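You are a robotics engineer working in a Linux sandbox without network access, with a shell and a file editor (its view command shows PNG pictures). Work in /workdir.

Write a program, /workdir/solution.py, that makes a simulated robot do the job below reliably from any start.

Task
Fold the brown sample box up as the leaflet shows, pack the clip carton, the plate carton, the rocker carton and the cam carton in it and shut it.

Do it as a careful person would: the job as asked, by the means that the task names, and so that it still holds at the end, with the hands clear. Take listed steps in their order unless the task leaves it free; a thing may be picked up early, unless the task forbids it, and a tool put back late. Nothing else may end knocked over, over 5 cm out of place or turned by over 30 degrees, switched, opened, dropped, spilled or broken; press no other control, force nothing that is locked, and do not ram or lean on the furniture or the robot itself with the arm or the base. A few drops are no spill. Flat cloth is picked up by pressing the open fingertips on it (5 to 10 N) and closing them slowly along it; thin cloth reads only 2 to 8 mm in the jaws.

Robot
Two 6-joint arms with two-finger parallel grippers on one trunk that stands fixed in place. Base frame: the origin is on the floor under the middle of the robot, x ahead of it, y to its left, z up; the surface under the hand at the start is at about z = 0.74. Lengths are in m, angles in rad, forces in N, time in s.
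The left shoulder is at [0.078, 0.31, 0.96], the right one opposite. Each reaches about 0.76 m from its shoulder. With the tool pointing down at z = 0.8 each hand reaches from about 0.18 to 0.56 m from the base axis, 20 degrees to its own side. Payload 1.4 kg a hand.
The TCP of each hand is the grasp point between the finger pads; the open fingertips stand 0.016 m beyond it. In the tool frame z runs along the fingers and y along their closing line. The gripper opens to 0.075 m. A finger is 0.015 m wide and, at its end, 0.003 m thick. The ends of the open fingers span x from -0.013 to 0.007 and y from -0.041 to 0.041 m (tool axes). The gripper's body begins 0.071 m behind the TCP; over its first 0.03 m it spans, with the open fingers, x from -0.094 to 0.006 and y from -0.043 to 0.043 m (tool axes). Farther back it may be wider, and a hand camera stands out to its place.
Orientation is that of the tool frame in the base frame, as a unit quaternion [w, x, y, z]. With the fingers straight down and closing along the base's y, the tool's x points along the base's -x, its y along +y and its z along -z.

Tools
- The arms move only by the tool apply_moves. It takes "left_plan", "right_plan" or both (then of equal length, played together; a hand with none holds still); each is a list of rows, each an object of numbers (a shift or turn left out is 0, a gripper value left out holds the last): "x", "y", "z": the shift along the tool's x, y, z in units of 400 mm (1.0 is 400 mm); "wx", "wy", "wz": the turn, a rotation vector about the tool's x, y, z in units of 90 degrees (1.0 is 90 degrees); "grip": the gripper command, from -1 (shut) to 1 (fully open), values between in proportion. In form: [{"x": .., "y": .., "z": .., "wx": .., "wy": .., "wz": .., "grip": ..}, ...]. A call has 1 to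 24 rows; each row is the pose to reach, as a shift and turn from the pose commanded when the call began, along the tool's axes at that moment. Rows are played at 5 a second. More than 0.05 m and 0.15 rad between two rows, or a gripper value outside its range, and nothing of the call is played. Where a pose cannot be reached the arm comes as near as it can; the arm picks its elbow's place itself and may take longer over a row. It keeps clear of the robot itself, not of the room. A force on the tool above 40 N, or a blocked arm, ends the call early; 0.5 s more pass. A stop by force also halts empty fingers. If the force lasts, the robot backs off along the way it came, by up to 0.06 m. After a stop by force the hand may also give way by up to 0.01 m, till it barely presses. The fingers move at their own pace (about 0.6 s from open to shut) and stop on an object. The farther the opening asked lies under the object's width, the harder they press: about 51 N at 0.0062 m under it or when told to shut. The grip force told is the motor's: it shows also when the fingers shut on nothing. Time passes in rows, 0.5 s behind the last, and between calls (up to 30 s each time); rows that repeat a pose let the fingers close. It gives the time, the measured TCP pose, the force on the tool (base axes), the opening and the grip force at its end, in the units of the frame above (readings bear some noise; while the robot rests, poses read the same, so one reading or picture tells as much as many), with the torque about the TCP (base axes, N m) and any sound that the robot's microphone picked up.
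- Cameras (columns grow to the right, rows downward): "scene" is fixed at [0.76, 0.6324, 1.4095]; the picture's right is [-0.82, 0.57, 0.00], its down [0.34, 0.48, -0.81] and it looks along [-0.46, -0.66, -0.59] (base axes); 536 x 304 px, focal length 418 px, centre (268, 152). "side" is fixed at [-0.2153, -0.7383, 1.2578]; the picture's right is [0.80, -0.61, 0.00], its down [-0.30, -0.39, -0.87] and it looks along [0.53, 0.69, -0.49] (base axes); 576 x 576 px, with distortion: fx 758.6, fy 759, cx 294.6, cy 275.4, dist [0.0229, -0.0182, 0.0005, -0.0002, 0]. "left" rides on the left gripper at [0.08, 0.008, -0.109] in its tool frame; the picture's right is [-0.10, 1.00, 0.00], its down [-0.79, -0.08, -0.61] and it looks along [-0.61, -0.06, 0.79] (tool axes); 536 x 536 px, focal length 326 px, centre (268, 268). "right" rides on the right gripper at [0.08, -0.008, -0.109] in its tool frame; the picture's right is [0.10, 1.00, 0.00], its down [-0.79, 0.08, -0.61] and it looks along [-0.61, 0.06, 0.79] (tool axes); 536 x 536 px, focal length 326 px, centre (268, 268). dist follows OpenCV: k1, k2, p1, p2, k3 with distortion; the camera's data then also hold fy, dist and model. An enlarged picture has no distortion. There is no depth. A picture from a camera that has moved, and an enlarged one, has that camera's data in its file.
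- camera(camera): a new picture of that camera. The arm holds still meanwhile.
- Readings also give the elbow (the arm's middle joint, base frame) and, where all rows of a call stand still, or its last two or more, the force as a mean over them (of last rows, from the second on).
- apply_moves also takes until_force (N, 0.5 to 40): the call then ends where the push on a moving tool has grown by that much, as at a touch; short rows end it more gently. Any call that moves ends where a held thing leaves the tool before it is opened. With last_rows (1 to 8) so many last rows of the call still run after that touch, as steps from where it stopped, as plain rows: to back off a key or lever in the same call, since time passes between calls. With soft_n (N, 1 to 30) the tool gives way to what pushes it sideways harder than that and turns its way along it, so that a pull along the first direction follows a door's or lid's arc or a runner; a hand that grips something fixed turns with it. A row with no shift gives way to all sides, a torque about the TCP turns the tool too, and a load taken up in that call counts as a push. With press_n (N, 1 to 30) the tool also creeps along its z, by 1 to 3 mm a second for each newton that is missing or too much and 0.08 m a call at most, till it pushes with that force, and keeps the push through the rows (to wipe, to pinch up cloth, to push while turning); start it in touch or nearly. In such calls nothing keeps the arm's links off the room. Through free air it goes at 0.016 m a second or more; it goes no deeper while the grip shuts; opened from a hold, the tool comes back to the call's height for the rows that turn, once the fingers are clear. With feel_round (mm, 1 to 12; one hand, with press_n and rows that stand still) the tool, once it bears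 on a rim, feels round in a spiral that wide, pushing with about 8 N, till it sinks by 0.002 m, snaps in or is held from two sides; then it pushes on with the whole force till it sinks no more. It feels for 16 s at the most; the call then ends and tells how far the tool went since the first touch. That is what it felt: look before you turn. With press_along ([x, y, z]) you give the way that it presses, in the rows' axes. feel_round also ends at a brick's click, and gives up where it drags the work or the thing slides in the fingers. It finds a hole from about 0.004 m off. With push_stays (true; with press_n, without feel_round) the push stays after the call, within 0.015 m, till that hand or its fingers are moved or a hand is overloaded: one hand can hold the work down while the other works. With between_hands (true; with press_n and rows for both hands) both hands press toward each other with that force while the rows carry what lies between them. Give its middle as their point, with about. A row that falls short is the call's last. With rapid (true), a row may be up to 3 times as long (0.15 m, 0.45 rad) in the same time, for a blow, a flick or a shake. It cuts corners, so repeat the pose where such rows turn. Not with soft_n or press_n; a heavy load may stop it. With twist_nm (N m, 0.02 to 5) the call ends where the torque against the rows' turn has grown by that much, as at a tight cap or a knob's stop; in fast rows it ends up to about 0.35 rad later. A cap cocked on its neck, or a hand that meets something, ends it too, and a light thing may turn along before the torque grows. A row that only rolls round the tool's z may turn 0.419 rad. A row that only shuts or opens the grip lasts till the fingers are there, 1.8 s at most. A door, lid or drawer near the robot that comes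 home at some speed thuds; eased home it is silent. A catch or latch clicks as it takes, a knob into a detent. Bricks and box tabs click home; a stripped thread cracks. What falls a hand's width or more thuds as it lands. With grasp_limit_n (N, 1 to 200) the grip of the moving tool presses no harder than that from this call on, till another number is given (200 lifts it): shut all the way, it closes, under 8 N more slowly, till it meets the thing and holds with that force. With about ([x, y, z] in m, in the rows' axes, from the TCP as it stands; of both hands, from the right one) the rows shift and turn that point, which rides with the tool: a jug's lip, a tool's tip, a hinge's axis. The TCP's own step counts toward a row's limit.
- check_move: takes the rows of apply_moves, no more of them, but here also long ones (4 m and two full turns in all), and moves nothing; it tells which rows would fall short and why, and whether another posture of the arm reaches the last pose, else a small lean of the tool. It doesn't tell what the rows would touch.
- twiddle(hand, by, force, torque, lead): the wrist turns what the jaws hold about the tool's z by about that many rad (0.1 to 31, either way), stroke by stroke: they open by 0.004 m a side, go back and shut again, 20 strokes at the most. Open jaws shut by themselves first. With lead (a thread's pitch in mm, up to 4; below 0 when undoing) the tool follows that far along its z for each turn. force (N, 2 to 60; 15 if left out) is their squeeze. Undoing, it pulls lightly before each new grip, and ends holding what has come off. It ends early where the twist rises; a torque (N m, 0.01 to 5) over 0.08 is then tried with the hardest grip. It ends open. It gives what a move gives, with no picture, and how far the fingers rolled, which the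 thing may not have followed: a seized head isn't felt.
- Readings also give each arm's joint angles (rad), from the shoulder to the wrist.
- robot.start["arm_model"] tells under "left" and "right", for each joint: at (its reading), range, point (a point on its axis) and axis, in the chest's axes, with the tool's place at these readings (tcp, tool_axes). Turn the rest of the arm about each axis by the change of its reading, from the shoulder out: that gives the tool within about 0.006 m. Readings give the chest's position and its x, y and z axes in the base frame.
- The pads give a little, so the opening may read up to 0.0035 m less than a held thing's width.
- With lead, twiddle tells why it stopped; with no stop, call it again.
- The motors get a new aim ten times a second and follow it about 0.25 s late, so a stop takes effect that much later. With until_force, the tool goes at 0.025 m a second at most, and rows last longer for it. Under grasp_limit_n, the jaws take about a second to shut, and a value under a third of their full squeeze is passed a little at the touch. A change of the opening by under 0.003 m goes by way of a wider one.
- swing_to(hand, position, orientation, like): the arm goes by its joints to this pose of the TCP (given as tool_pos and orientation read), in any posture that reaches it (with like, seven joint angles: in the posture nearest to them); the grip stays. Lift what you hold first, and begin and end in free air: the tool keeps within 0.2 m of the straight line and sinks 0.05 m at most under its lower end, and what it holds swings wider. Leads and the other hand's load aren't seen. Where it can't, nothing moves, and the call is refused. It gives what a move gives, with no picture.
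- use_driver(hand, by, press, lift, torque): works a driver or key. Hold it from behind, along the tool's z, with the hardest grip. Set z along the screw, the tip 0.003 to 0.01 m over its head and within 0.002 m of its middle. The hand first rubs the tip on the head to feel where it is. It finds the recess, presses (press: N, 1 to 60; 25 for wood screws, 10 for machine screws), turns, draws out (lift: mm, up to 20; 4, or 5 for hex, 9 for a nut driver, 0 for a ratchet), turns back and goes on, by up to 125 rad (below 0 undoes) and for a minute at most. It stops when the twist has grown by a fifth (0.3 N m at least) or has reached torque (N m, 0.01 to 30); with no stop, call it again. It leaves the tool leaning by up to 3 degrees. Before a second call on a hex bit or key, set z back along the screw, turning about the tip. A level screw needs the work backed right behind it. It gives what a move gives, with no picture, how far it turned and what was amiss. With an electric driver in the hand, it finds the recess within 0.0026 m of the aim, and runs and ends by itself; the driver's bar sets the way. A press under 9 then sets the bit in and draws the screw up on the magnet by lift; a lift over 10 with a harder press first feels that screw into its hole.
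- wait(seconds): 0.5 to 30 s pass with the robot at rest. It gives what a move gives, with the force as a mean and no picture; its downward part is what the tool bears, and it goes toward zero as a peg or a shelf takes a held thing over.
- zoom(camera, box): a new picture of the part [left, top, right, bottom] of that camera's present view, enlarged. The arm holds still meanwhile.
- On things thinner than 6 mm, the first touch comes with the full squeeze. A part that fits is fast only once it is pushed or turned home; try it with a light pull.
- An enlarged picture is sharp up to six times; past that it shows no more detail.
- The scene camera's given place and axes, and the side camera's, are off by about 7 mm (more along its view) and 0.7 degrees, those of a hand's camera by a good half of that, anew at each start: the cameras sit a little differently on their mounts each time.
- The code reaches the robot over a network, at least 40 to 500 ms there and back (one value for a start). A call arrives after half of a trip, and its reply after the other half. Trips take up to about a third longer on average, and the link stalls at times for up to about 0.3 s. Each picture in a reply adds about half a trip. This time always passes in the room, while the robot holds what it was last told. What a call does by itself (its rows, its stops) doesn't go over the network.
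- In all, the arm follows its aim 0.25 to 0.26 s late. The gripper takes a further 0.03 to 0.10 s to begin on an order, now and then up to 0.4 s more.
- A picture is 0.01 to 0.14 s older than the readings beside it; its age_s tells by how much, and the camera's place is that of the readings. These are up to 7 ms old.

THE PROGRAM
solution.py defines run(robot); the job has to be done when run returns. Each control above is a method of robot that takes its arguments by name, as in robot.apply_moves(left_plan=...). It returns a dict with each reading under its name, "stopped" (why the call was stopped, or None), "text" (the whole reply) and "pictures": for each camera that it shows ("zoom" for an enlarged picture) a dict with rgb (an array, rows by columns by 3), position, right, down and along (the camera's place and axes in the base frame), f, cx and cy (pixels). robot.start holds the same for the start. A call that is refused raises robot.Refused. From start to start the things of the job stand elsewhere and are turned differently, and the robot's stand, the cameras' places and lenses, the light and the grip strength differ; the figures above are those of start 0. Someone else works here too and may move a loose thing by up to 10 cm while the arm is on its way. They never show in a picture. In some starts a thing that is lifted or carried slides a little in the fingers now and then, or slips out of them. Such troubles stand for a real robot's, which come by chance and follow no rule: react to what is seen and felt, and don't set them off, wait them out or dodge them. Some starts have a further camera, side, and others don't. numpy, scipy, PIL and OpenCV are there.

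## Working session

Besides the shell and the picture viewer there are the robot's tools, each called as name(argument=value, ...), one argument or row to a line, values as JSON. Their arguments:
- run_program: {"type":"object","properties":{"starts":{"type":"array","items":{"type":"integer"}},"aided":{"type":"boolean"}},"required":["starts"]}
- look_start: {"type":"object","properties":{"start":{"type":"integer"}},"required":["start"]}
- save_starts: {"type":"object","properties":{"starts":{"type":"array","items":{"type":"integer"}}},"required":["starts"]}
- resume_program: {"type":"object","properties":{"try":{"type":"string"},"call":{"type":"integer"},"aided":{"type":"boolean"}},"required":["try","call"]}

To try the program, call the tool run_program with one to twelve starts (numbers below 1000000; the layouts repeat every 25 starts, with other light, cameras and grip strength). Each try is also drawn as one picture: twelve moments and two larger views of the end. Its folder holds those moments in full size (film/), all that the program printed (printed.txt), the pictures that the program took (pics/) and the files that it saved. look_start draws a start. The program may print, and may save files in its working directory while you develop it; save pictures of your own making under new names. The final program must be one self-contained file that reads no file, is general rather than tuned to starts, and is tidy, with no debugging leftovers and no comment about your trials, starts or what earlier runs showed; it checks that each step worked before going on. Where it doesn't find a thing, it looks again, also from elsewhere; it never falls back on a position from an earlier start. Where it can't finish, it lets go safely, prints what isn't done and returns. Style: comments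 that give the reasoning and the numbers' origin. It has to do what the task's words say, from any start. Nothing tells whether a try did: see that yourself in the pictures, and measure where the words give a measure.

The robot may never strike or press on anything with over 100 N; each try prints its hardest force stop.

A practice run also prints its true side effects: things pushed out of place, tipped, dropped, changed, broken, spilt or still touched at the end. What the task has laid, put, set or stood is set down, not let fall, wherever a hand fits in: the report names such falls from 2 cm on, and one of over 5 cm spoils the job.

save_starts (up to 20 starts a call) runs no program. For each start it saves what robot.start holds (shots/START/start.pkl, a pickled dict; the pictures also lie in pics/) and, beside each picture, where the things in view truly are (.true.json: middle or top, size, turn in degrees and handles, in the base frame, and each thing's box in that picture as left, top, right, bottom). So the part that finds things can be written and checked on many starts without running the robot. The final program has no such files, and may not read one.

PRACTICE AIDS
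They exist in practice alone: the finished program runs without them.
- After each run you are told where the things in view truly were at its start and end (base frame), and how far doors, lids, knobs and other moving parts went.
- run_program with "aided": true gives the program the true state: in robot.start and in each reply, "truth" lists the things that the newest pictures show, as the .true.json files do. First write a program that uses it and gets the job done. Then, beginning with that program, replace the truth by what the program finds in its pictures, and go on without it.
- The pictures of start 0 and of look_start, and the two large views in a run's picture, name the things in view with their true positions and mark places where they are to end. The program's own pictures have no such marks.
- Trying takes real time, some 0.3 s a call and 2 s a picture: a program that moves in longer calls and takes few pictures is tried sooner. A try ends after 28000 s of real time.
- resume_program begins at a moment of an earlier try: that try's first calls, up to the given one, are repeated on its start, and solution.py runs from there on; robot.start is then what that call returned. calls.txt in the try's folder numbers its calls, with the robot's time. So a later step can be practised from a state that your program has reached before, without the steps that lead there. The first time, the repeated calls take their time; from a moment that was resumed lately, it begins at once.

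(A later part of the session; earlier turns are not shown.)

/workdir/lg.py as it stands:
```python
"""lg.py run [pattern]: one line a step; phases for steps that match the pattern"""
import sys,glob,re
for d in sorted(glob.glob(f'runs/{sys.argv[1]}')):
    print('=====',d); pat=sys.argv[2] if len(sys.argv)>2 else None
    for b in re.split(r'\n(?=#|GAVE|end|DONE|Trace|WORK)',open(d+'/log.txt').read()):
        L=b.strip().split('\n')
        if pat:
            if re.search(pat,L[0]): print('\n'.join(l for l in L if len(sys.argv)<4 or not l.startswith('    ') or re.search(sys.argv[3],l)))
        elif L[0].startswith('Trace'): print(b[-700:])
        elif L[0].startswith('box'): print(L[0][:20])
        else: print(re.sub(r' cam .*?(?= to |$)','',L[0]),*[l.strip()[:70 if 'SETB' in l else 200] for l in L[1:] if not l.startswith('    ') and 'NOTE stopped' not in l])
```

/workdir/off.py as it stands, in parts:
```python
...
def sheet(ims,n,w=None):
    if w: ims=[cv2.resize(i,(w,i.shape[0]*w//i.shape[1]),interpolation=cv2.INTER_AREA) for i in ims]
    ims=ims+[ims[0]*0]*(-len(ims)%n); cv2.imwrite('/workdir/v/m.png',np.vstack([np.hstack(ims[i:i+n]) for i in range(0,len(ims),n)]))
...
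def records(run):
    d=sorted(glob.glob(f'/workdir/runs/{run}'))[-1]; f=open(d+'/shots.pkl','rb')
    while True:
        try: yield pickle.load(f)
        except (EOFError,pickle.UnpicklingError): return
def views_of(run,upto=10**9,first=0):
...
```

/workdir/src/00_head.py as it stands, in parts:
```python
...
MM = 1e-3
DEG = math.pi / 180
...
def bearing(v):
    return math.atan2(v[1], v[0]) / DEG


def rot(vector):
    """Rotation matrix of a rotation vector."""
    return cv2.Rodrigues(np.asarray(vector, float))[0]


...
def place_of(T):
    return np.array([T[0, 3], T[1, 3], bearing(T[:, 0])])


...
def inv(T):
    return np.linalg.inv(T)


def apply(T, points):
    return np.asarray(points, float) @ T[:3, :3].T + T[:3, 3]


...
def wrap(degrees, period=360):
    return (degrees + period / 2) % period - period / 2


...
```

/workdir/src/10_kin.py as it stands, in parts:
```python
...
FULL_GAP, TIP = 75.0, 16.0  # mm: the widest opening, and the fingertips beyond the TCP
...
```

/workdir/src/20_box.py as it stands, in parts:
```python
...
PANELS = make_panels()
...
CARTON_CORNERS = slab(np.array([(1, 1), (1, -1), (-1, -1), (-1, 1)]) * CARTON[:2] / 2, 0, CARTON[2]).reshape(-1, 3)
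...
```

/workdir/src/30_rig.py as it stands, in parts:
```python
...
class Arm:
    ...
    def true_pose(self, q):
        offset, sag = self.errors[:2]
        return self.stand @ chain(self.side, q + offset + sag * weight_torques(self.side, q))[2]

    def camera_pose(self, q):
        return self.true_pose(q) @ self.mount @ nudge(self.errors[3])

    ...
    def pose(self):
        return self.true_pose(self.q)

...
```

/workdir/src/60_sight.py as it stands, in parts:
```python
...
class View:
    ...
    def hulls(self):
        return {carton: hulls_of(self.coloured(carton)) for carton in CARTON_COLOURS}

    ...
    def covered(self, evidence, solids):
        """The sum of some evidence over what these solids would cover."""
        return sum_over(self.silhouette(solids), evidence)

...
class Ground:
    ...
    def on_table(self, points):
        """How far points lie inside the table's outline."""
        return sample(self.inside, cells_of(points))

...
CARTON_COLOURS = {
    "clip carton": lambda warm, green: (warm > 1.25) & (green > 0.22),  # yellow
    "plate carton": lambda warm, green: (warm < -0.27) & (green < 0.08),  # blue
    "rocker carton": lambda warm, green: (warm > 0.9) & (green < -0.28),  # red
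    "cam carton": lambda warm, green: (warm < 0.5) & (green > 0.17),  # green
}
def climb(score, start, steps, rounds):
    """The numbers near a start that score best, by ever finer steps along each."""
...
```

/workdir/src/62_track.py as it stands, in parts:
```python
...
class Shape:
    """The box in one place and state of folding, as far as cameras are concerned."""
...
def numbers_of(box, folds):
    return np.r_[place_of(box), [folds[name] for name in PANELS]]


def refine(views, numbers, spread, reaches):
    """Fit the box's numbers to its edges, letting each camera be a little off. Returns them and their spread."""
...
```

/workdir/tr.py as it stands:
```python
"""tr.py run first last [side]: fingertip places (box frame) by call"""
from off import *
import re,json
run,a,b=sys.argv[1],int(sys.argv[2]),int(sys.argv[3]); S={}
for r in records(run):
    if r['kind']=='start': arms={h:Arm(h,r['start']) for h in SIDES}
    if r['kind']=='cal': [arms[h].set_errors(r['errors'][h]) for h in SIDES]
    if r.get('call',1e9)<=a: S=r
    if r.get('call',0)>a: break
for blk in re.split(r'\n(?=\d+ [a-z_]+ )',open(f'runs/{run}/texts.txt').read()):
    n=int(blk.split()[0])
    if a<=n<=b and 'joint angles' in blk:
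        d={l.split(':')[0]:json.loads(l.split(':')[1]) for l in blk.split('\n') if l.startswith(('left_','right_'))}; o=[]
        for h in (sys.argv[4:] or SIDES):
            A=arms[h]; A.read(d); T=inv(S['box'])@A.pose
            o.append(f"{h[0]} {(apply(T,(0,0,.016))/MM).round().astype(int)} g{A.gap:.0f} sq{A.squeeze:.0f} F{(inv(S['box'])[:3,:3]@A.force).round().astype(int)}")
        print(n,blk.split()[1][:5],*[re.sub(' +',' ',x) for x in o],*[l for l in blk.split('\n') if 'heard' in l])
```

```bash
cd /workdir && python3 lg.py '069*' 'LiftLid' | cut -c1-170 | head -70
```

```text
===== runs/069_start150
#648 LiftLid back wall r20 cam -90 lean 0>90 x72 | cam -176 lean 32>150 x-31 
    down: err 2,3,2 gap 45/45 sq 0 F 2,1,0 
    grip: err 2,1,1 gap 3/3 sq 8 F 0,0,-1 
  NOTE stopped in row 8 (Rhand): the held thing Lthe tool; the commanded pose is now the measured one
    lift: err 0,7,1 gap 0/3 sq 39 F -1,-3,-1 
    lower: err 0,0,0 gap 0/3 sq 39 F 1,3,-1 
    open: err 0,-1,0 gap 45/45 sq 0 F 0,0,1 
    leave: err 0,-1,0 gap 45/45 sq 0 F -1,0,-1 
    look 2: [0.0, 0.0] [0.8 0.7 0.1] [(0, (0.2))]
  => 362,-58,-39 {lid flap: 49, Llid wing: 86}
#668 LiftLid back wall r19 cam -90 lean 0>90 x72 | cam -176 lean 32>150 x-31 
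    down: err -1,2,0 gap 45/45 sq 0 F 0,0,2 
    grip: err 0,1,-1 gap 3/3 sq 12 F 1,0,-1 
  NOTE stopped in row 9 (Lhand): the force on the tool passed its limit at 40 N (the readings are from after the stop); the commanded pose is now the measured one
  SETBACK lift stopped in row 9 (Lhand): the force on the tool passed its limit at 40 N (the readings
    look 2: [0.03, 0.0] [21 21  5] [(20, (8.0))]
    look 3: [0.61, 0.54, 0.87] [3.4 4  3.4] [(0, (8.0))]
  NOTE stopped (Rhand): the held thing Lthe tool; the commanded pose is now the measured one
    look 4: [0.54, 0.0, 0.0, 0.0] [ 7.1 13.9  3.4] [(2, (2.0)), (96, (6.0)), (89, (7.6))]
    look 5: [0.62, 0.0, 0.0, 0.0, 0.0] [10.9 17.1  2.7] [(7, (2.6)), (94, (7.1)), (97, (5.6))]
  => 345,-564,-18 {back wall: 7, lid flap: 94, Llid wing: 97, Rlid wing: 0} OFF 35,-541,-13 TRUE {back wall: 13, Llid wing: 69, lid flap: 27, Rlid wing: 74}
===== runs/069_start151
#606 LiftLid back wall r13 cam -90 lean 0>90 x72 | cam 86 lean 32>120 x-32 
    down: err 1,0,4 gap 45/45 sq 0 F 1,0,2 
    grip: err -2,-2,1 gap 3/3 sq 13 F 0,0,0 
    lift: err -1,-1,-4 gap 3/3 sq 10 F -2,-2,-2 
    lower: err -1,1,2 gap 3/3 sq 9 F 4,2,2 
    open: err -1,1,2 gap 45/45 sq 0 F 0,1,1 
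    leave: err -3,1,-3 gap 45/45 sq 0 F -2,-1,-2 
    look 2: [0.0, 0.11] [0.7 0.9 0.1] [(22, (0.3))]
  => 362,4,0 {back wall: 22}
===== runs/069_start152
#559 LiftLid back wall r24 cam 90 lean 0>-90 x-72 | cam 90 lean 18>90 x30 
    down: err 1,-2,3 gap 45/45 sq 0 F 0,0,2 
    grip: err 1,-1,2 gap 3/3 sq 7 F 0,0,0 
    lift: err 0,-10,0 gap 3/3 sq 7 F 0,-3,-2 
    lower: err 0,0,2 gap 3/3 sq 8 F -2,3,2 
    open: err 0,0,0 gap 45/45 sq 0 F 0,0,0 
    leave: err -1,1,-2 gap 45/45 sq 0 F 0,0,-1 
    look 2: [0.0, 0.0] [0.9 0.6 0.1] [(22, (0.2))]
  => 321,-192,17 {back wall: 22, Llid wing: 96, Rlid wing: 88}
===== runs/069_start154
===== runs/069_start156
#650 LiftLid back wall r23 cam 90 lean 0>90 x-72 | cam 180 lean 18>90 x-30 
    down: err 2,0,4 gap 45/45 sq 0 F 2,0,0 
    grip: err 1,0,1 gap 2/3 sq 14 F 0,1,0 
    lift: err -2,-15,-2 gap 3/3 sq 11 F -3,-4,-4 
    lower: err 0,2,6 gap 3/3 sq 11 F -4,0,0 
    open: err 0,1,2 gap 44/45 sq 0 F -3,0,1 
    leave: err 0,1,-6 gap 44/45 sq 0 F -3,1,-1 
    look 2: [0.05, 0.0] [0.8 0.7 0.1] [(23, (0.3))]
  => 459,27,20 {back wall: 23, lid flap: 59, Rback ear: 95}
===== runs/069_start159
#724 LiftLid back wall r20 cam -90 lean 0>90 x72 | cam 86 lean 32>120 x-32 
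    down: err 3,2,4 gap 45/45 sq 0 F -1,0,1 
    grip: err -3,1,0 gap 2/3 sq 31 F 1,0,1 
    lift: err -3,2,-8 gap 3/3 sq 12 F -3,-3,-4 
    lower: err -2,4,1 gap 3/3 sq 12 F -3,0,0 
    open: err -1,2,0 gap 45/45 sq 0 F 0,0,0 
    leave: err -1,3,-4 gap 45/45 sq 0 F -3,-1,-1 
    look 2: [0.07, 0.04] [0.6 0.5 0.1] [(24, (0.2))]
  => 366,-29,11 {back wall: 24, Llid wing: 90}
===== runs/069_start162
#665 LiftLid back wall r17 cam 90 lean 0>90 x-72 | cam 180 lean 18>90 x-30 
    down: err 2,0,3 gap 45/45 sq 0 F -1,-1,2 
    grip: err 0,-1,0 gap 3/3 sq 15 F 1,0,0 
    lift: err -2,-10,-5 gap 3/3 sq 12 F -2,-3,-2 
    lower: err 0,5,6 gap 3/3 sq 13 F 0,1,1 
    open: err 0,0,0 gap 45/45 sq 0 F 0,0,0 
```

```bash
cd /workdir && python3 lg.py '069_start154' 'Roll|inner' | cut -c1-190 | head -50; tail -12 runs/069_start154/log.txt | cut -c1-160; cat t40.py; time python3 t40.py 069_start154:490 | cut -c1-200
```

```text
===== runs/069_start154
#391 Pinch inner wall l43 cam -179 lean 16>172 x2 | 
    near: err 1,0,5 gap 75/75 sq 0 F 0,1,2 
    press: err -3,3,-4 gap 75/75 sq 0 F 1,0,21 
    grip: err -4,1,-4 gap 67/70 sq 12 F 2,2,21 
    lift: err -4,8,-7 gap 50/66 sq 2 F -2,3,17 
    open: err -3,16,-2 gap 74/75 sq 0 F -2,3,10 
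    leave: err 0,-1,-4 gap 75/75 sq 0 F -5,0,0 
    look 2: [0.0, 0.0] [0.7 0.7 0.1] [(10, (1.5))]
  => 399,-90,-28 {wall top: 10}
#406 Pinch inner wall l42 cam -179 lean 16>172 x2 | 
    near: err 3,1,4 gap 75/75 sq 0 F -1,0,1 
    press: err -3,3,-4 gap 75/75 sq 0 F -3,0,21 
    grip: err -4,1,-4 gap 67/70 sq 10 F 0,3,21 
    lift: err -3,7,-6 gap 51/64 sq 4 F 2,1,17 
    open: err -3,14,-2 gap 74/75 sq 0 F -3,2,10 
    leave: err 1,0,-3 gap 75/75 sq 0 F 7,-1,0 
    look 2: [0.0, 0.0] [0.7 0.7 0.1] [(12, (1.4))]
  => 397,-95,-28 {}
#421 Pinch inner wall l42 cam 180 lean 16>-180 x2 | 
    near: err 1,1,3 gap 75/75 sq 0 F 1,0,1 
    press: err -3,4,-4 gap 74/75 sq 0 F -1,1,21 
    grip: err -3,1,-4 gap 68/70 sq 11 F 1,3,20 
    lift: err -3,7,-6 gap 49/63 sq 3 F -3,3,18 
    open: err -2,13,-1 gap 74/75 sq 0 F -3,3,10 
    leave: err 0,1,-4 gap 75/75 sq 0 F -3,1,-1 
    look 2: [0.0, 0.0] [0.6 0.7 0.1] [(15, (1.4))]
  => 395,-100,-27 {wall top: 15}
#436 Roll front wall l7 cam -163 lean 44>133 x-49 | cam -134 lean 18>-30 x-0 cam 130 lean 0>-180 x62 
    down: err 2,2,3 gap 4/3 sq 0 F -1,0,2 
    raise: err 1,-4,3 gap 73/75 sq 0 F -2,2,1 {Rback ear: 93, Rfront ear: 87, Rside: 79, inner wall: 10, wall top: 34, front wall: 74, Lback ear: 91, Lfront ear: 88, Lside: 79} 
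    over: err 1,6,10 gap 52/50 sq 1 F -6,3,9 {Rfront ear: 95, wall top: 39, front wall: 90, Lfront ear: 95} 
    tuck: err 1,9,23 gap 49/50 sq 1 F -8,10,17 {Rfront ear: 93, inner wall: 13, wall top: 43, front wall: 88} 
    close: err 2,8,36 gap 37/37 sq 0 F -11,9,25 
    push: err 15,15,29 gap 23/27 sq 0 F -4,1,20 
    shut: err 16,0,33 gap 0/12 sq 42 F -5,2,18 {inner wall: 2, wall top: 39} 
    push: err 16,15,29 gap 23/27 sq 0 F -4,4,17 
    shut: err 17,-2,33 gap 0/12 sq 42 F -5,2,18 {Rfront ear: 98, front wall: 92, Lfront ear: 99, Lside: 77} 
    push: err 16,14,29 gap 23/27 sq 0 F -3,3,19 
    shut: err 17,-1,34 gap 0/12 sq 39 F -6,1,20 {Rside: 77, wall top: 37} 
  SETBACK shut the front wall is not in the jaws
    look 2: [0.0, 0.0] [0.8 0.8 0.1] [(53, (0.7)), (27, (4.9)), (-2, (5.6))]
  => 380,-124,-24 {front wall: 53, wall top: 27, Lside: 76} TRUE {inner wall: 3, wall top: 22}
WORK the front wall is out of reach wherever the box lies
    look 2: [0.0, 0.01] [0.5 0.4 0.1] [(51, (0.8)), (27, (1.3)), (77, (0.5))]
WORK the front wall is out of reach wherever the box lies
    look 2: [0.0, 0.01] [0.5 0.4 0.1] [(50, (0.9)), (29, (1.4)), (77, (0.5))]
WORK the front wall is out of reach wherever the box lies
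    look 2: [0.0, 0.0] [0.5 0.4 0.1] [(51, (0.9)), (29, (1.4)), (77, (0.5))]
WORK the front wall is out of reach wherever the box lies
    look 2: [0.0, 0.01] [0.5 0.4 0.1] [(51, (0.9)), (28, (1.4)), (77, (0.5))]
WORK the front wall is out of reach wherever the box lies
    look 2: [0.0, 0.01] [0.5 0.4 0.1] [(51, (0.9)), (27, (1.4)), (77, (0.5))]
WORK the front wall is out of reach wherever the box lies
end 838s real 807s calls 495
"""t40.py run call: plan the next fold from the state at that call"""
from off import *
import time
def load(run,call):
    for r in records(run):
        if r['kind']=='start': arms={h:Arm(h,r['start']) for h in SIDES}
        if r['kind']=='cal':
            [arms[h].set_errors(r['errors'][h]) for h in SIDES]; g=Ground.__new__(Ground); vars(g).update(r['ground'] if 'wall' in r['ground'] else vars(ground_of(run)))
        if r.get('call',1e9)<=call: S=r
        if r.get('call',0)>call: break
    s=Scene(); s.ground,s.box,s.folds,s.cartons=g,S['box'],S['folds'],S['cartons']; return Planner(arms,s)
def describe(w):
    R=list(w.phases.values())[1][0].T; return f'cam {bearing(R[:,0]):.0f} lean {math.acos(-R[2,2]*.99999)/DEG:.0f}>{bearing(-R[:,2]):.0f} x{R[0,3]/MM:.0f} y{R[1,3]/MM:.0f}'
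def show(step,p): print(type(step).__name__,step.name,p.side,round(p.room/MM),*([describe(p.way),'|',*map(describe,p.helps)] if p.way else []))
if __name__=='__main__':
  for a in sys.argv[1:]:
    run,call=a.split(':'); P=load(run,int(call)); step=next_fold(P.scene.folds,dict.fromkeys(FLAT,3)); t=time.time(); p=P.plan(step,P.scene.box); show(step,p)
    for side,w in [(p.side,p.way)]+[(OTHER[p.side],h) for h in p.helps] if p.way else []:
        print('   ',max((round(np.linalg.norm((chain(side,P.arms[side].aim(P.scene.box,k))[2]-P.scene.box@k.T)[:3,3])/MM),round(np.linalg.norm(k.force)),ph) for ph,k in outline_of(w)),end='')
    print()
Roll front wall None -1000

real	0m0.947s
user	0m0.756s
sys	0m0.096s
```

```bash
cd /workdir && cat t48.py; cat > t49.py <<'E'
"""t49.py globs: in-box carries and drags: true place of carton in true box after each"""
from off import *
for d in [d for g in sys.argv[1:] for d in sorted(glob.glob(f'runs/{g}'))]:
    out=[]; last=None; cur=None
    def rel(t,n):
        b=t['']; c=t[n]; T=inv(on_table(*b['centre'][:2],b['yaw']-180))@on_table(*c['centre'][:2],c['yaw']); p=place_of(T); return f"{p[0]*1e3:.0f},{p[1]*1e3:.0f},{wrap(p[2],180):.0f}",abs(p[:2]).max(),np.array(b['centre'][:2])
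    def flush():
        if cur and last and cur['name'] in last and cur['type'] in('Carry','Drag'):
            s,m,b=rel(last,cur['name'])
            if m<.08: out.append(f"{cur['type'][0]}:{cur['name'][:3]} {s}"+(f" box{np.linalg.norm(b-b0)*1e3:.0f}" if np.linalg.norm(b-b0)>.0015 else ''))
    for r in records(d[5:]):
        if r['kind']=='shot': last=r['truth']
        if r['kind']=='step':
            flush(); cur=r; b0=np.array(last['']['centre'][:2]) if last else 0
    flush(); print(d[-3:],' | '.join(out))
E
python3 t49.py '069*' '068*'
```

```text
"""t48.py glob...: carries: target, seen, truth"""
from off import *
import re
for d in [d for g in sys.argv[1:] for d in sorted(glob.glob(f'runs/{g}'))]:
    T=open(d+'/log.txt').read(); out=[]
    for b in re.split(r'\n(?=#|GAVE|end|DONE|Trace|WORK)',T):
        L=b.strip().split('\n')
        if re.search(r'^#\d+ (Carry|Drag)',L[0]):
            to=np.array(eval(L[0].split('to ')[-1])); r=[l for l in L if l.startswith('  =>')]; sb=[l.strip()[8:50] for l in L if 'SETBACK' in l]+[l.strip() for l in L if 'REPLAN' in l]
            e=np.array(eval(r[0].split()[1]))-to if r else to*0; e[2]=wrap(e[2],180)
            out.append(f"{L[0].split()[0]}{L[0].split()[1][0]} {L[0].split()[2][:4]} l{L[0].split('lean ')[1].split('>')[0]} "+(','.join(map(str,e)) if not sb else sb[0]))
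    print(d[5:],' | '.join(out))
150 
151 C:cam 23,-29,-0 | D:cam 23,-30,-1 box13 | D:cam 23,-30,-1 | D:cam 23,-30,-1 | C:cli -33,29,-2 | C:pla 30,27,1 box3 | C:roc -36,-32,1
152 C:cam 32,28,0 box2 | C:roc 28,-32,1 | C:pla -31,29,-1 | D:pla -31,29,-1 | D:pla -31,29,-1 box3 | C:cli -30,-29,-1 box2
154 
156 C:cli -37,24,-1 | C:roc -44,-28,0 | D:roc -43,-27,0 box11 | D:roc -43,-27,0 | D:roc -43,-27,0 | D:roc -43,-27,0 | C:cam 20,26,0 | D:cam 20,26,0 | C:pla 25,-31,0
159 C:cli -31,-33,0 | C:roc 30,25,1 box8 | C:cam 22,-33,2 | D:cam 22,-33,2 box4 | C:pla -45,20,1 | D:pla -45,20,1
162 C:cli -33,-31,-1 | C:pla 25,-29,0 | C:cam 28,29,-5 | C:roc -37,29,0
166 C:pla -37,-30,1 | D:pla -37,-30,1 | C:cam -29,25,0
125 C:pla 31,-31,1 | C:roc -32,-31,-0
126 C:cli 26,25,1 box3 | C:cam 26,-33,0 | C:pla -34,-36,0 box4
128 C:cli -29,-29,-1 box3 | C:pla 36,-30,-2 | C:roc -30,26,3
129 C:cam 28,-29,0 | C:roc -32,-32,0 | C:pla -35,23,2 | C:cli 33,22,0
131 C:cam 28,18,-2 | C:pla -34,19,-1 | C:cli 24,-35,-1 | C:roc -39,-34,-2
137 
```

```bash
cd /workdir && grep -n "^def \|^class \|^    def " src/60_sight.py src/10_kin.py src/00_head.py | cut -c1-150; awk '/^class View/,/def offset/' src/60_sight.py; awk '/^def find_carton/,/^class /' src/60_sight.py | head -50; awk '/^def climb/,/^def adjust/' src/60_sight.py | head -20
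```

```text
src/60_sight.py:10:def ramp(values, low, high):
src/60_sight.py:14:def sample(image, pixels):
src/60_sight.py:18:def fill(mask, pixels, value=1):
src/60_sight.py:24:def sum_over(mask, image):
src/60_sight.py:28:class View:
src/60_sight.py:31:    def __init__(self, arm, other, picture):
src/60_sight.py:46:    def ridges(self):
src/60_sight.py:51:    def coloured(self, carton):
src/60_sight.py:55:    def hulls(self):
src/60_sight.py:58:    def past(self, plates, point):
src/60_sight.py:64:    def sees(self, points):
src/60_sight.py:68:    def pixels(self, points):
src/60_sight.py:71:    def unhidden(self, other):
src/60_sight.py:88:    def silhouette(self, solids, fine=1):
src/60_sight.py:95:    def covered(self, evidence, solids):
src/60_sight.py:99:    def offset(self, solids, reach):
src/60_sight.py:105:    def match(self, box, folds, reach, shift=0):
src/60_sight.py:128:def rim_points(box, folds):
src/60_sight.py:132:def misfit(views, matches, points):
src/60_sight.py:138:def adjust(residuals, start, expected, spread, scale):
src/60_sight.py:157:def calibrate(arms, views, matches, box, scale):
src/60_sight.py:159:    def residuals(numbers):
src/60_sight.py:181:def from_above(views, image_of, height=0.0):
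src/60_sight.py:189:def cells_of(points):
src/60_sight.py:194:def footprint(solids):
src/60_sight.py:201:def distance_to(mask):
src/60_sight.py:205:def patches_of(mask, cells):
src/60_sight.py:211:def find_box(views, folds, yaws):
src/60_sight.py:223:class Unknown:
src/60_sight.py:228:    def distance(points):
src/60_sight.py:233:class Ground:
src/60_sight.py:238:    def __init__(self, views, box, own_things):
src/60_sight.py:259:    def foot_of(cells, box):
src/60_sight.py:269:    def on_table(self, points):
src/60_sight.py:273:    def clearance(self, points):
src/60_sight.py:277:    def distance(self, points):
src/60_sight.py:301:def climb(score, start, steps, rounds):
src/60_sight.py:311:def hulls_of(mask):
src/60_sight.py:319:def fit_carton(views, name, near, panels):
src/60_sight.py:321:    def corners(place, swollen=1):
src/60_sight.py:324:    def score(place):
src/60_sight.py:345:def spots_of(views, name):
src/60_sight.py:351:def find_carton(views, name, panels, near=None):
src/10_kin.py:28:def dot(a, b):
src/10_kin.py:32:def chain(side, q):
src/10_kin.py:41:    def lean(angle):
src/10_kin.py:58:def joints_for(side, T):
src/10_kin.py:76:def joint_room(q):
src/10_kin.py:81:def wind_up(side, q, force, at):
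src/10_kin.py:87:def weight_torques(side, q):
src/10_kin.py:96:def balls(side, q, gap):
src/00_head.py:22:class Setback(Exception):
src/00_head.py:28:def sin(degrees):
src/00_head.py:32:def cos(degrees):
src/00_head.py:36:def unit(v):
src/00_head.py:41:def heading(degrees):
src/00_head.py:45:def bearing(v):
src/00_head.py:49:def rot(vector):
src/00_head.py:54:def rotvec(R):
src/00_head.py:58:def pose(R=np.eye(3), p=(0, 0, 0)):
src/00_head.py:64:def nudge(v):
src/00_head.py:69:def on_table(x, y, yaw):
src/00_head.py:73:def place_of(T):
src/00_head.py:77:def turned(point, vector):
src/00_head.py:83:def inv(T):
src/00_head.py:87:def apply(T, points):
src/00_head.py:91:def blend(A, B, t):
src/00_head.py:97:def apart(A, B):
src/00_head.py:103:def wrap(degrees, period=360):
src/00_head.py:107:def block_distance(points, low, high):
class View:
    """A picture from a hand's camera, with the joint angles at which it was taken."""

    def __init__(self, arm, other, picture):
        self.arm, self.q, self.camera = arm, arm.q, arm.camera_pose(arm.q)
        red, green, blue = cv2.split(np.log(cv2.GaussianBlur(picture["rgb"].astype(np.float32), (0, 0), 0.8) + 6))
        colours = np.array([red - blue, green - (red + blue) / 2, (red + green + blue) / 3])
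        palm = np.median(colours[:, 440:500, 150:400], axis=(1, 2))
        table = np.abs(colours[0] - palm[0] + 0.42) < 0.2
        reference = np.median(colours[:, table], axis=1) if table.sum() > 5000 else palm + (-GREY, 0.04, 1)
        self.warm, self.green, self.light = colours - reference[:, None, None].astype(np.float32)
        self.free = self.unhidden(other)
        card = ramp(self.warm, 0.5, 0.65) * ramp(self.warm, 1.5, 1.3) * ramp(abs(self.green - 0.04), 0.12, 0.08)
        self.card = (2 * card - 1) * self.free
        self.table = (abs(self.warm) < 0.17) & (abs(self.green) < 0.07) & (self.light > -0.9)
        self.label = (self.warm > 0.15) & (self.warm < 0.6) & (abs(self.green + 0.03) < 0.15)

    def ridges(self):
        """How sharply the light changes: above 0 at a cut edge of the card, which shows its dark flutes."""
        steepness = np.sqrt(cv2.GaussianBlur(np.square(np.gradient(self.light)).sum(0), (0, 0), 1.8))
        return (1.5 * np.tanh((steepness / 0.08) ** 1.5 / 1.5) - 0.4) * cv2.erode(self.free, np.ones((5, 5)))

    def coloured(self, carton):
        return CARTON_COLOURS[carton](self.warm, self.green) & (self.free > 0)

    def hulls(self):
        return {carton: hulls_of(self.coloured(carton)) for carton in CARTON_COLOURS}

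    def past(self, plates, point):
        """1 where neither the robot nor any of these plates stands before a point's surroundings."""
        ends = np.array([self.camera[:3, 3], point])
        before = [corners for corners in plates if np.prod((ends - corners[0]) @ (corners[len(corners) // 2] - corners[0])) < 0]
        return self.free * (1 - self.silhouette(before))

    def sees(self, points):
        pixels, depths = self.arm.project(self.camera, points)
        return (sample(self.free, pixels) > 0.99) & (depths > 0.05) & (unit(self.camera[:3, 3] - points)[:, 2] > 0.45)

    def pixels(self, points):
        return self.arm.project(self.camera, points)[0]

    def unhidden(self, other):
        """1 where the robot doesn't hide the table."""
        free, own = np.ones(self.warm.shape, np.uint8), self.arm.balls
        free[PALM_ROW:] = 0
        ring = np.array([heading(angle)[:2] for angle in range(0, 360, 30)])
        blots = [(own[finger], RADII[finger] + 0.004) for finger in np.arange(FINGERS.stop).reshape(2, -1)]
        blots += [(centre[None], radius + 0.015) for centre, radius in [*zip(other.balls, RADII), *zip(own[-6:], RADII[-6:])]]
        for centres, radii in blots:
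            pixels, depths = self.arm.project(self.camera, centres)
            if depths.min() > 0.03:
                fill(free, (pixels[:, None] + (self.arm.focal * radii / depths)[:, None, None] * ring).reshape(-1, 2), 0)
        beam = np.array(list(itertools.product(*np.linspace(*BEAM, 12).T)))
        pixels, depths = self.arm.project(self.camera, beam)
        if depths.max() > 0.03:
            fill(free, pixels[depths > 0.03], 0)
        return free

    def silhouette(self, solids, fine=1):
        """A mask of some convex solids, with so many cells to a pixel."""
        mask = np.zeros(np.multiply(self.free.shape, fine), np.uint8)
        for corners in solids:
            fill(mask, (self.pixels(corners) + 0.5) * fine - 0.5)
        return mask

    def covered(self, evidence, solids):
        """The sum of some evidence over what these solids would cover."""
        return sum_over(self.silhouette(solids), evidence)

    def offset(self, solids, reach):
def find_carton(views, name, panels, near=None):
    """The pose of a carton, wherever these views show it or else near an earlier pose; None if they don't."""
    fits = [fit_carton(views, name, spot, panels) for spot in spots_of(views, name)
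            if near is None or np.linalg.norm(spot - near[:2, 3]) < 0.13]
    return max(fits + [(0.52, None)], key=lambda fit: fit[0])[1]


def climb(score, start, steps, rounds):
    """The numbers near a start that score best, by ever finer steps along each."""
    best, value = np.array(start, float), score(start)
    for fineness in 0.5 ** np.arange(rounds).repeat(2):
        for step in np.vstack([np.diag(steps), -np.diag(steps)]) * fineness:
            while (better := score(best + step)) > value:
                best, value = best + step, better
    return best, value


def hulls_of(mask):
    """The convex hulls of a mask's patches, with those that nearly touch taken as one."""
    labels, hulls = ndimage.label(ndimage.maximum_filter(mask, 5))[0] * mask, np.zeros(mask.shape, np.uint8)
    for i in np.flatnonzero(np.bincount(labels.ravel())[1:] > 20) + 1:
        fill(hulls, np.argwhere(labels == i)[:, ::-1])
    return hulls


def fit_carton(views, name, near, panels):
    """How well a carton of this colour matches the views near a point (1 at best), and its pose. The panels may hide a part."""
```

```bash
cd /workdir && sed -n 319,350p src/60_sight.py; cat > t50.py <<'E'
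"""t50: pictures with a carton held over the box"""
from off import *
ims=[]
for run in sys.argv[1:]:
    arms,V,cal=views_of(run,first=550)
    for v in V:
        g=v.r['read'][v.arm.side][1]; n=v.r['tag']
        if n in CARTON_COLOURS and 38<g<44: ims.append(v.rgb[...,::-1].copy())
sheet(ims[:8],4,330)
E
python3 t50.py 069_start156 069_start151
```

```text
def fit_carton(views, name, near, panels):
    """How well a carton of this colour matches the views near a point (1 at best), and its pose. The panels may hide a part."""
    def corners(place, swollen=1):
        return [apply(on_table(*place), CARTON_CORNERS * swollen)]

    def score(place):
        return sum(view.covered(image, corners(place)) for view, image in zip(views, evidence))

    views = [view for view in views if view.sees(corners((*near, 0))[0]).mean() > 0.7]
    views = sorted(views, key=lambda view: np.linalg.norm(view.camera[:3, 3] - (*near, TABLE)))[:4]
    if not views:
        return 0.0, None
    hulls, clear = [view.hulls[name] for view in views], [view.past(panels, (*near, TABLE + 0.01)) for view in views]
    # The label's coloured border is too thin to show from afar, so white beside a hull counts nearly as much.
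    # In front of the box, so does all that is bluer than card.
    pale = [view.label | (view.warm < 0.5) & view.silhouette(panels) for view in views]
    evidence = [np.float32(np.where(hull, 1, np.where(likely > sum(view.hulls.values()), 0.8, -1))) * mask
                for view, hull, likely, mask in zip(views, hulls, pale, clear)]
    place, _ = max((climb(score, (*near, yaw), (0.008, 0.008, 12), 5) for yaw in range(0, 180, 45)), key=lambda fit: fit[1])
    area = sum(max(view.covered(mask, corners(place)), view.covered(view.free, corners(place)) * 0.7)
               for view, mask in zip(views, clear)) + 1
    own, around = (sum(view.covered(hull, corners(place, swollen)) for view, hull in zip(views, hulls))
                   for swollen in (1, (1.6, 1.8, 1)))
    return min(score(place) - 2 * (around - own), 1.5 * own) / area, on_table(*place)


def spots_of(views, name):
    """Places on the table that show a carton's colour, the nearest to the robot first."""
    likely = ndimage.gaussian_filter(from_above(views, lambda view: view.coloured(name), CARTON[2] / 2 * MM)[0], 3)
    return sorted(CELLS[(likely > 0.1) & (likely == ndimage.maximum_filter(likely, 15))], key=np.linalg.norm)
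```

View /workdir/v/m.png

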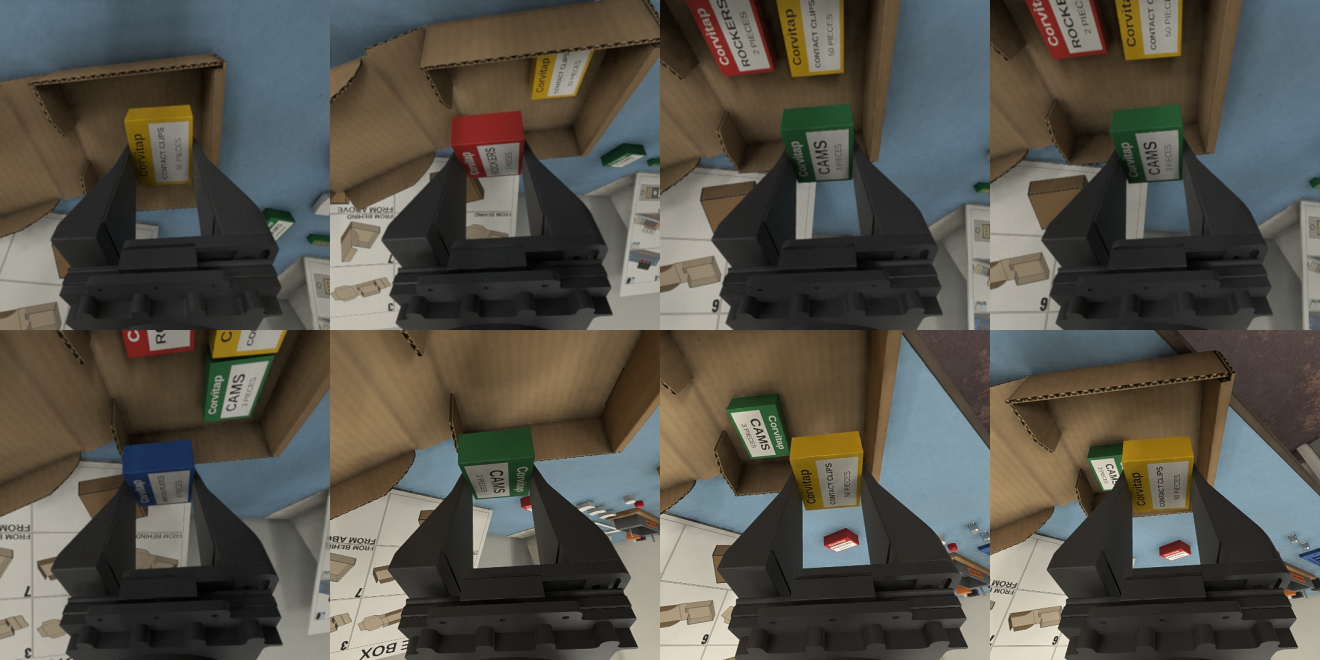

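```bash
cd /workdir && cat > t51.py <<'E'
from off import *
def fit_held(view,name,expected,dz=False):
    def slid(by): return expected@pose(p=(by[0],0,by[1] if dz else 0))
    ev=np.float32((2.0*view.hulls[name]-1)*view.free)
    by=climb(lambda by:view.covered(ev,[apply(slid(by),CARTON_CORNERS)]),[0,0],[.004,.002],3)[0]
    return slid(by),by/MM
for run in sys.argv[1:]:
    arms,V,cal=views_of(run,first=500)
    for v in V:
        g=v.r['read'][v.arm.side][1]; n=v.r['tag']
        if n in CARTON_COLOURS and 38<g<44:
            T=v.arm.true_pose(v.q); p=apply(T,np.array((0,0,TIP-6))*MM)-Z*.011; E=pose(rot(Z*(bearing(T[:3,1])-90)*DEG),p)
            known=numbers_of(v.r['box'],v.r['folds']); B=Shape(refine([v],known,np.r_[0.008,0.008,2,[0.01]*len(PANELS)],(14,6,3))[0]).box
            v.camera=v.arm.camera_pose(v.q)
            F,by=fit_held(v,n,E); F2,by2=fit_held(v,n,E,True)
            t=v.r['truth']; b=t['']; tr=apply(inv(on_table(*b['centre'][:2],b['yaw']-180)),t[n]['centre'])/MM-Z*10
            e=lambda B,C:((inv(B)@C)[:3,3]/MM-tr).round().astype(int)
            print(run[-3:],n[:4],'true',tr.round(),'nominal',e(v.r['box'],E),'box',e(B,E),'held',e(v.r['box'],F),'both',e(B,F),'z',e(B,F2),by2.round())
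E
python3 t51.py 069_start156 069_start151 069_start159 069_start162 068_start131 | tr -s ' '
```

```text
156 clip true [-33. 26. 76.] nominal [2 0 2] box [-1 0 2] held [2 0 2] both [-1 0 2] z [-1 0 3] [0. 0.]
156 rock true [-43. -35. 81.] nominal [ 7 2 -3] box [ 2 2 -3] held [ 9 2 -3] both [ 4 2 -3] z [ 6 2 -4] [ 4. -1.]
156 cam true [10. 27. 75.] nominal [15 -9 -2] box [13 -4 -2] held [15 -9 -2] both [13 -4 -2] z [13 -4 -2] [0. 0.]
156 cam true [23. 21. 76.] nominal [ 3 -5 -2] box [ 5 -1 -2] held [ 3 -5 -2] both [ 5 -1 -2] z [ 5 -1 -1] [0. 0.]
156 plat true [ 28. -34. 77.] nominal [3 2 2] box [-2 -3 2] held [4 2 2] both [-1 -3 2] z [ 0 -3 1] [ 2. -0.]
151 cam true [ 26. -35. 73.] nominal [ 4 -2 2] box [ 3 -2 2] held [-2 -2 2] both [-3 -2 2] z [ 0 -2 -1] [-3. -2.]
151 clip true [21. 31. 75.] nominal [ 9 -8 -1] box [-1 -2 -1] held [10 -8 -1] both [ 0 -2 -1] z [-1 -2 1] [0. 2.]
151 clip true [-30. 24. 76.] nominal [-2 0 0] box [-4 0 0] held [2 0 0] both [0 0 0] z [0 0 0] [4. 0.]
151 plat true [30. 28. 75.] nominal [ 0 -4 1] box [ 1 -1 1] held [-9 -4 1] both [-8 -1 1] z [-5 -1 0] [-6. -1.]
151 rock true [-33. -36. 74.] nominal [2 3 0] box [1 0 0] held [1 3 0] both [0 0 0] z [ 1 0 -2] [ 0. -2.]
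159 clip true [-30. -36. 74.] nominal [-5 0 -1] box [ 2 0 -1] held [-7 0 -1] both [ 0 0 -1] z [-1 0 0] [-3. 1.]
159 cam true [ 21. -36. 73.] nominal [10 0 1] box [4 2 1] held [4 0 1] both [-2 2 1] z [0 2 0] [-4. -2.]
159 plat true [-45. 18. 74.] nominal [13 5 2] box [5 1 2] held [9 5 2] both [1 1 2] z [ 3 1 -2] [-2. -4.]
162 clip true [-33. -32. 78.] nominal [ 2 -1 0] box [0 1 0] held [ 3 -1 0] both [1 1 0] z [0 1 3] [0. 2.]
162 plat true [ 22. -34. 73.] nominal [6 1 4] box [1 0 4] held [1 1 4] both [-4 0 4] z [0 0 1] [-1. -4.]
162 cam true [26. 24. 77.] nominal [ 5 -2 3] box [2 0 3] held [ 3 -2 3] both [0 0 3] z [0 0 2] [-2. -1.]
162 rock true [-36. 27. 74.] nominal [ 5 -1 1] box [4 1 1] held [ 3 -1 1] both [2 1 1] z [0 1 4] [-4. 3.]
131 plat true [-34. 16. 79.] nominal [ 1 4 -1] box [-1 2 -1] held [ 1 4 -1] both [-1 2 -1] z [-1 2 0] [0. 1.]
131 clip true [ 27. -36. 79.] nominal [4 4 0] box [2 1 0] held [0 4 0] both [-2 1 0] z [-2 1 0] [-4. 0.]
131 rock true [-36. -40. 82.] nominal [ 4 4 -7] box [ 1 2 -7] held [ 6 4 -7] both [ 3 2 -7] z [ 5 2 -10] [ 4. -2.]
```

```bash
cd /workdir && awk '/^#7[5-9][0-9] /,/^end/' runs/069_start166/log.txt | cut -c1-150 | grep -v "^    " | head -40; python3 tr.py 069_start166 776 800 left | cut -c1-100
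```

```text
#751 Carry cam l11 cam -142 lean 0>-180 x-93 | to 361,-17,-37
  => 362,-17,-36 {} 
#767 Carry clip l24 cam -100 lean 15>-100 x-38 | to 377,-102,-37
  REPLAN
  => 638,219,36 {} 
#771 Drag rocker l18 cam -97 lean 48>176 x199 | to 465,85,164
  REPLAN
  => 651,-35,-18 {} 
#774 Drag rocker l18 cam -98 lean 48>175 x197 | to 465,85,-18
  REPLAN
  => 658,-34,-17 {} 
#776 Drag rocker l18 cam -98 lean 48>176 x202 | to 465,85,-17
  => 660,-31,-12 {} 
#798 Drag rocker l18 cam -97 lean 48>176 x202 | to 465,85,-12
  => 661,-31,-23 {} 
#819 Drag rocker l18 cam -97 lean 48>176 x202 | to 465,85,-23
  REPLAN
  => 656,-34,-20 {} 
#822 Drag rocker l18 cam -98 lean 48>175 x200 | to 465,85,-19
  REPLAN
  => 661,-36,-18 {} 
GAVE UP too many (Drag, rocker)
end 1464s real 1279s calls 829
777 swing l [215 192 80] g4 sq0 F[-4 -1 0]
779 apply l [215 191 39] g4 sq0 F[-6 -2 2]
780 apply l [214 193 26] g4 sq0 F[0 0 7]
781 apply l [ 48 175 5] g4 sq0 F[4 2 0]
782 apply l [-25 170 5] g4 sq0 F[2 0 0]
783 apply l [-24 168 3] g4 sq0 F[-7 0 7]
784 apply l [-17 170 3] g4 sq0 F[-9 0 12]
785 apply l [-12 173 3] g4 sq0 F[-8 0 8]
786 apply l [-25 171 5] g4 sq0 F[ 2 0 -1]
787 apply l [-14 173 70] g4 sq0 F[ 0 0 -1]
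788 swing l [-221 219 200] g4 sq0 F[ 1 0 -1]
789 swing l [-221 218 200] g4 sq0 F[ 0 -1 -2]
791 swing l [-221 218 200] g4 sq0 F[ 0 0 -1]
792 swing l [-86 245 244] g4 sq0 F[-1 1 -2]
794 swing l [-83 245 245] g4 sq0 F[-2 0 -1]
796 swing l [-219 219 203] g4 sq0 F[3 1 1]
797 swing l [-219 219 203] g4 sq0 F[3 1 1]
799 swing l [-219 219 203] g4 sq0 F[2 1 1]
800 swing l [211 195 71] g4 sq0 F[ 6 1 -1]
```

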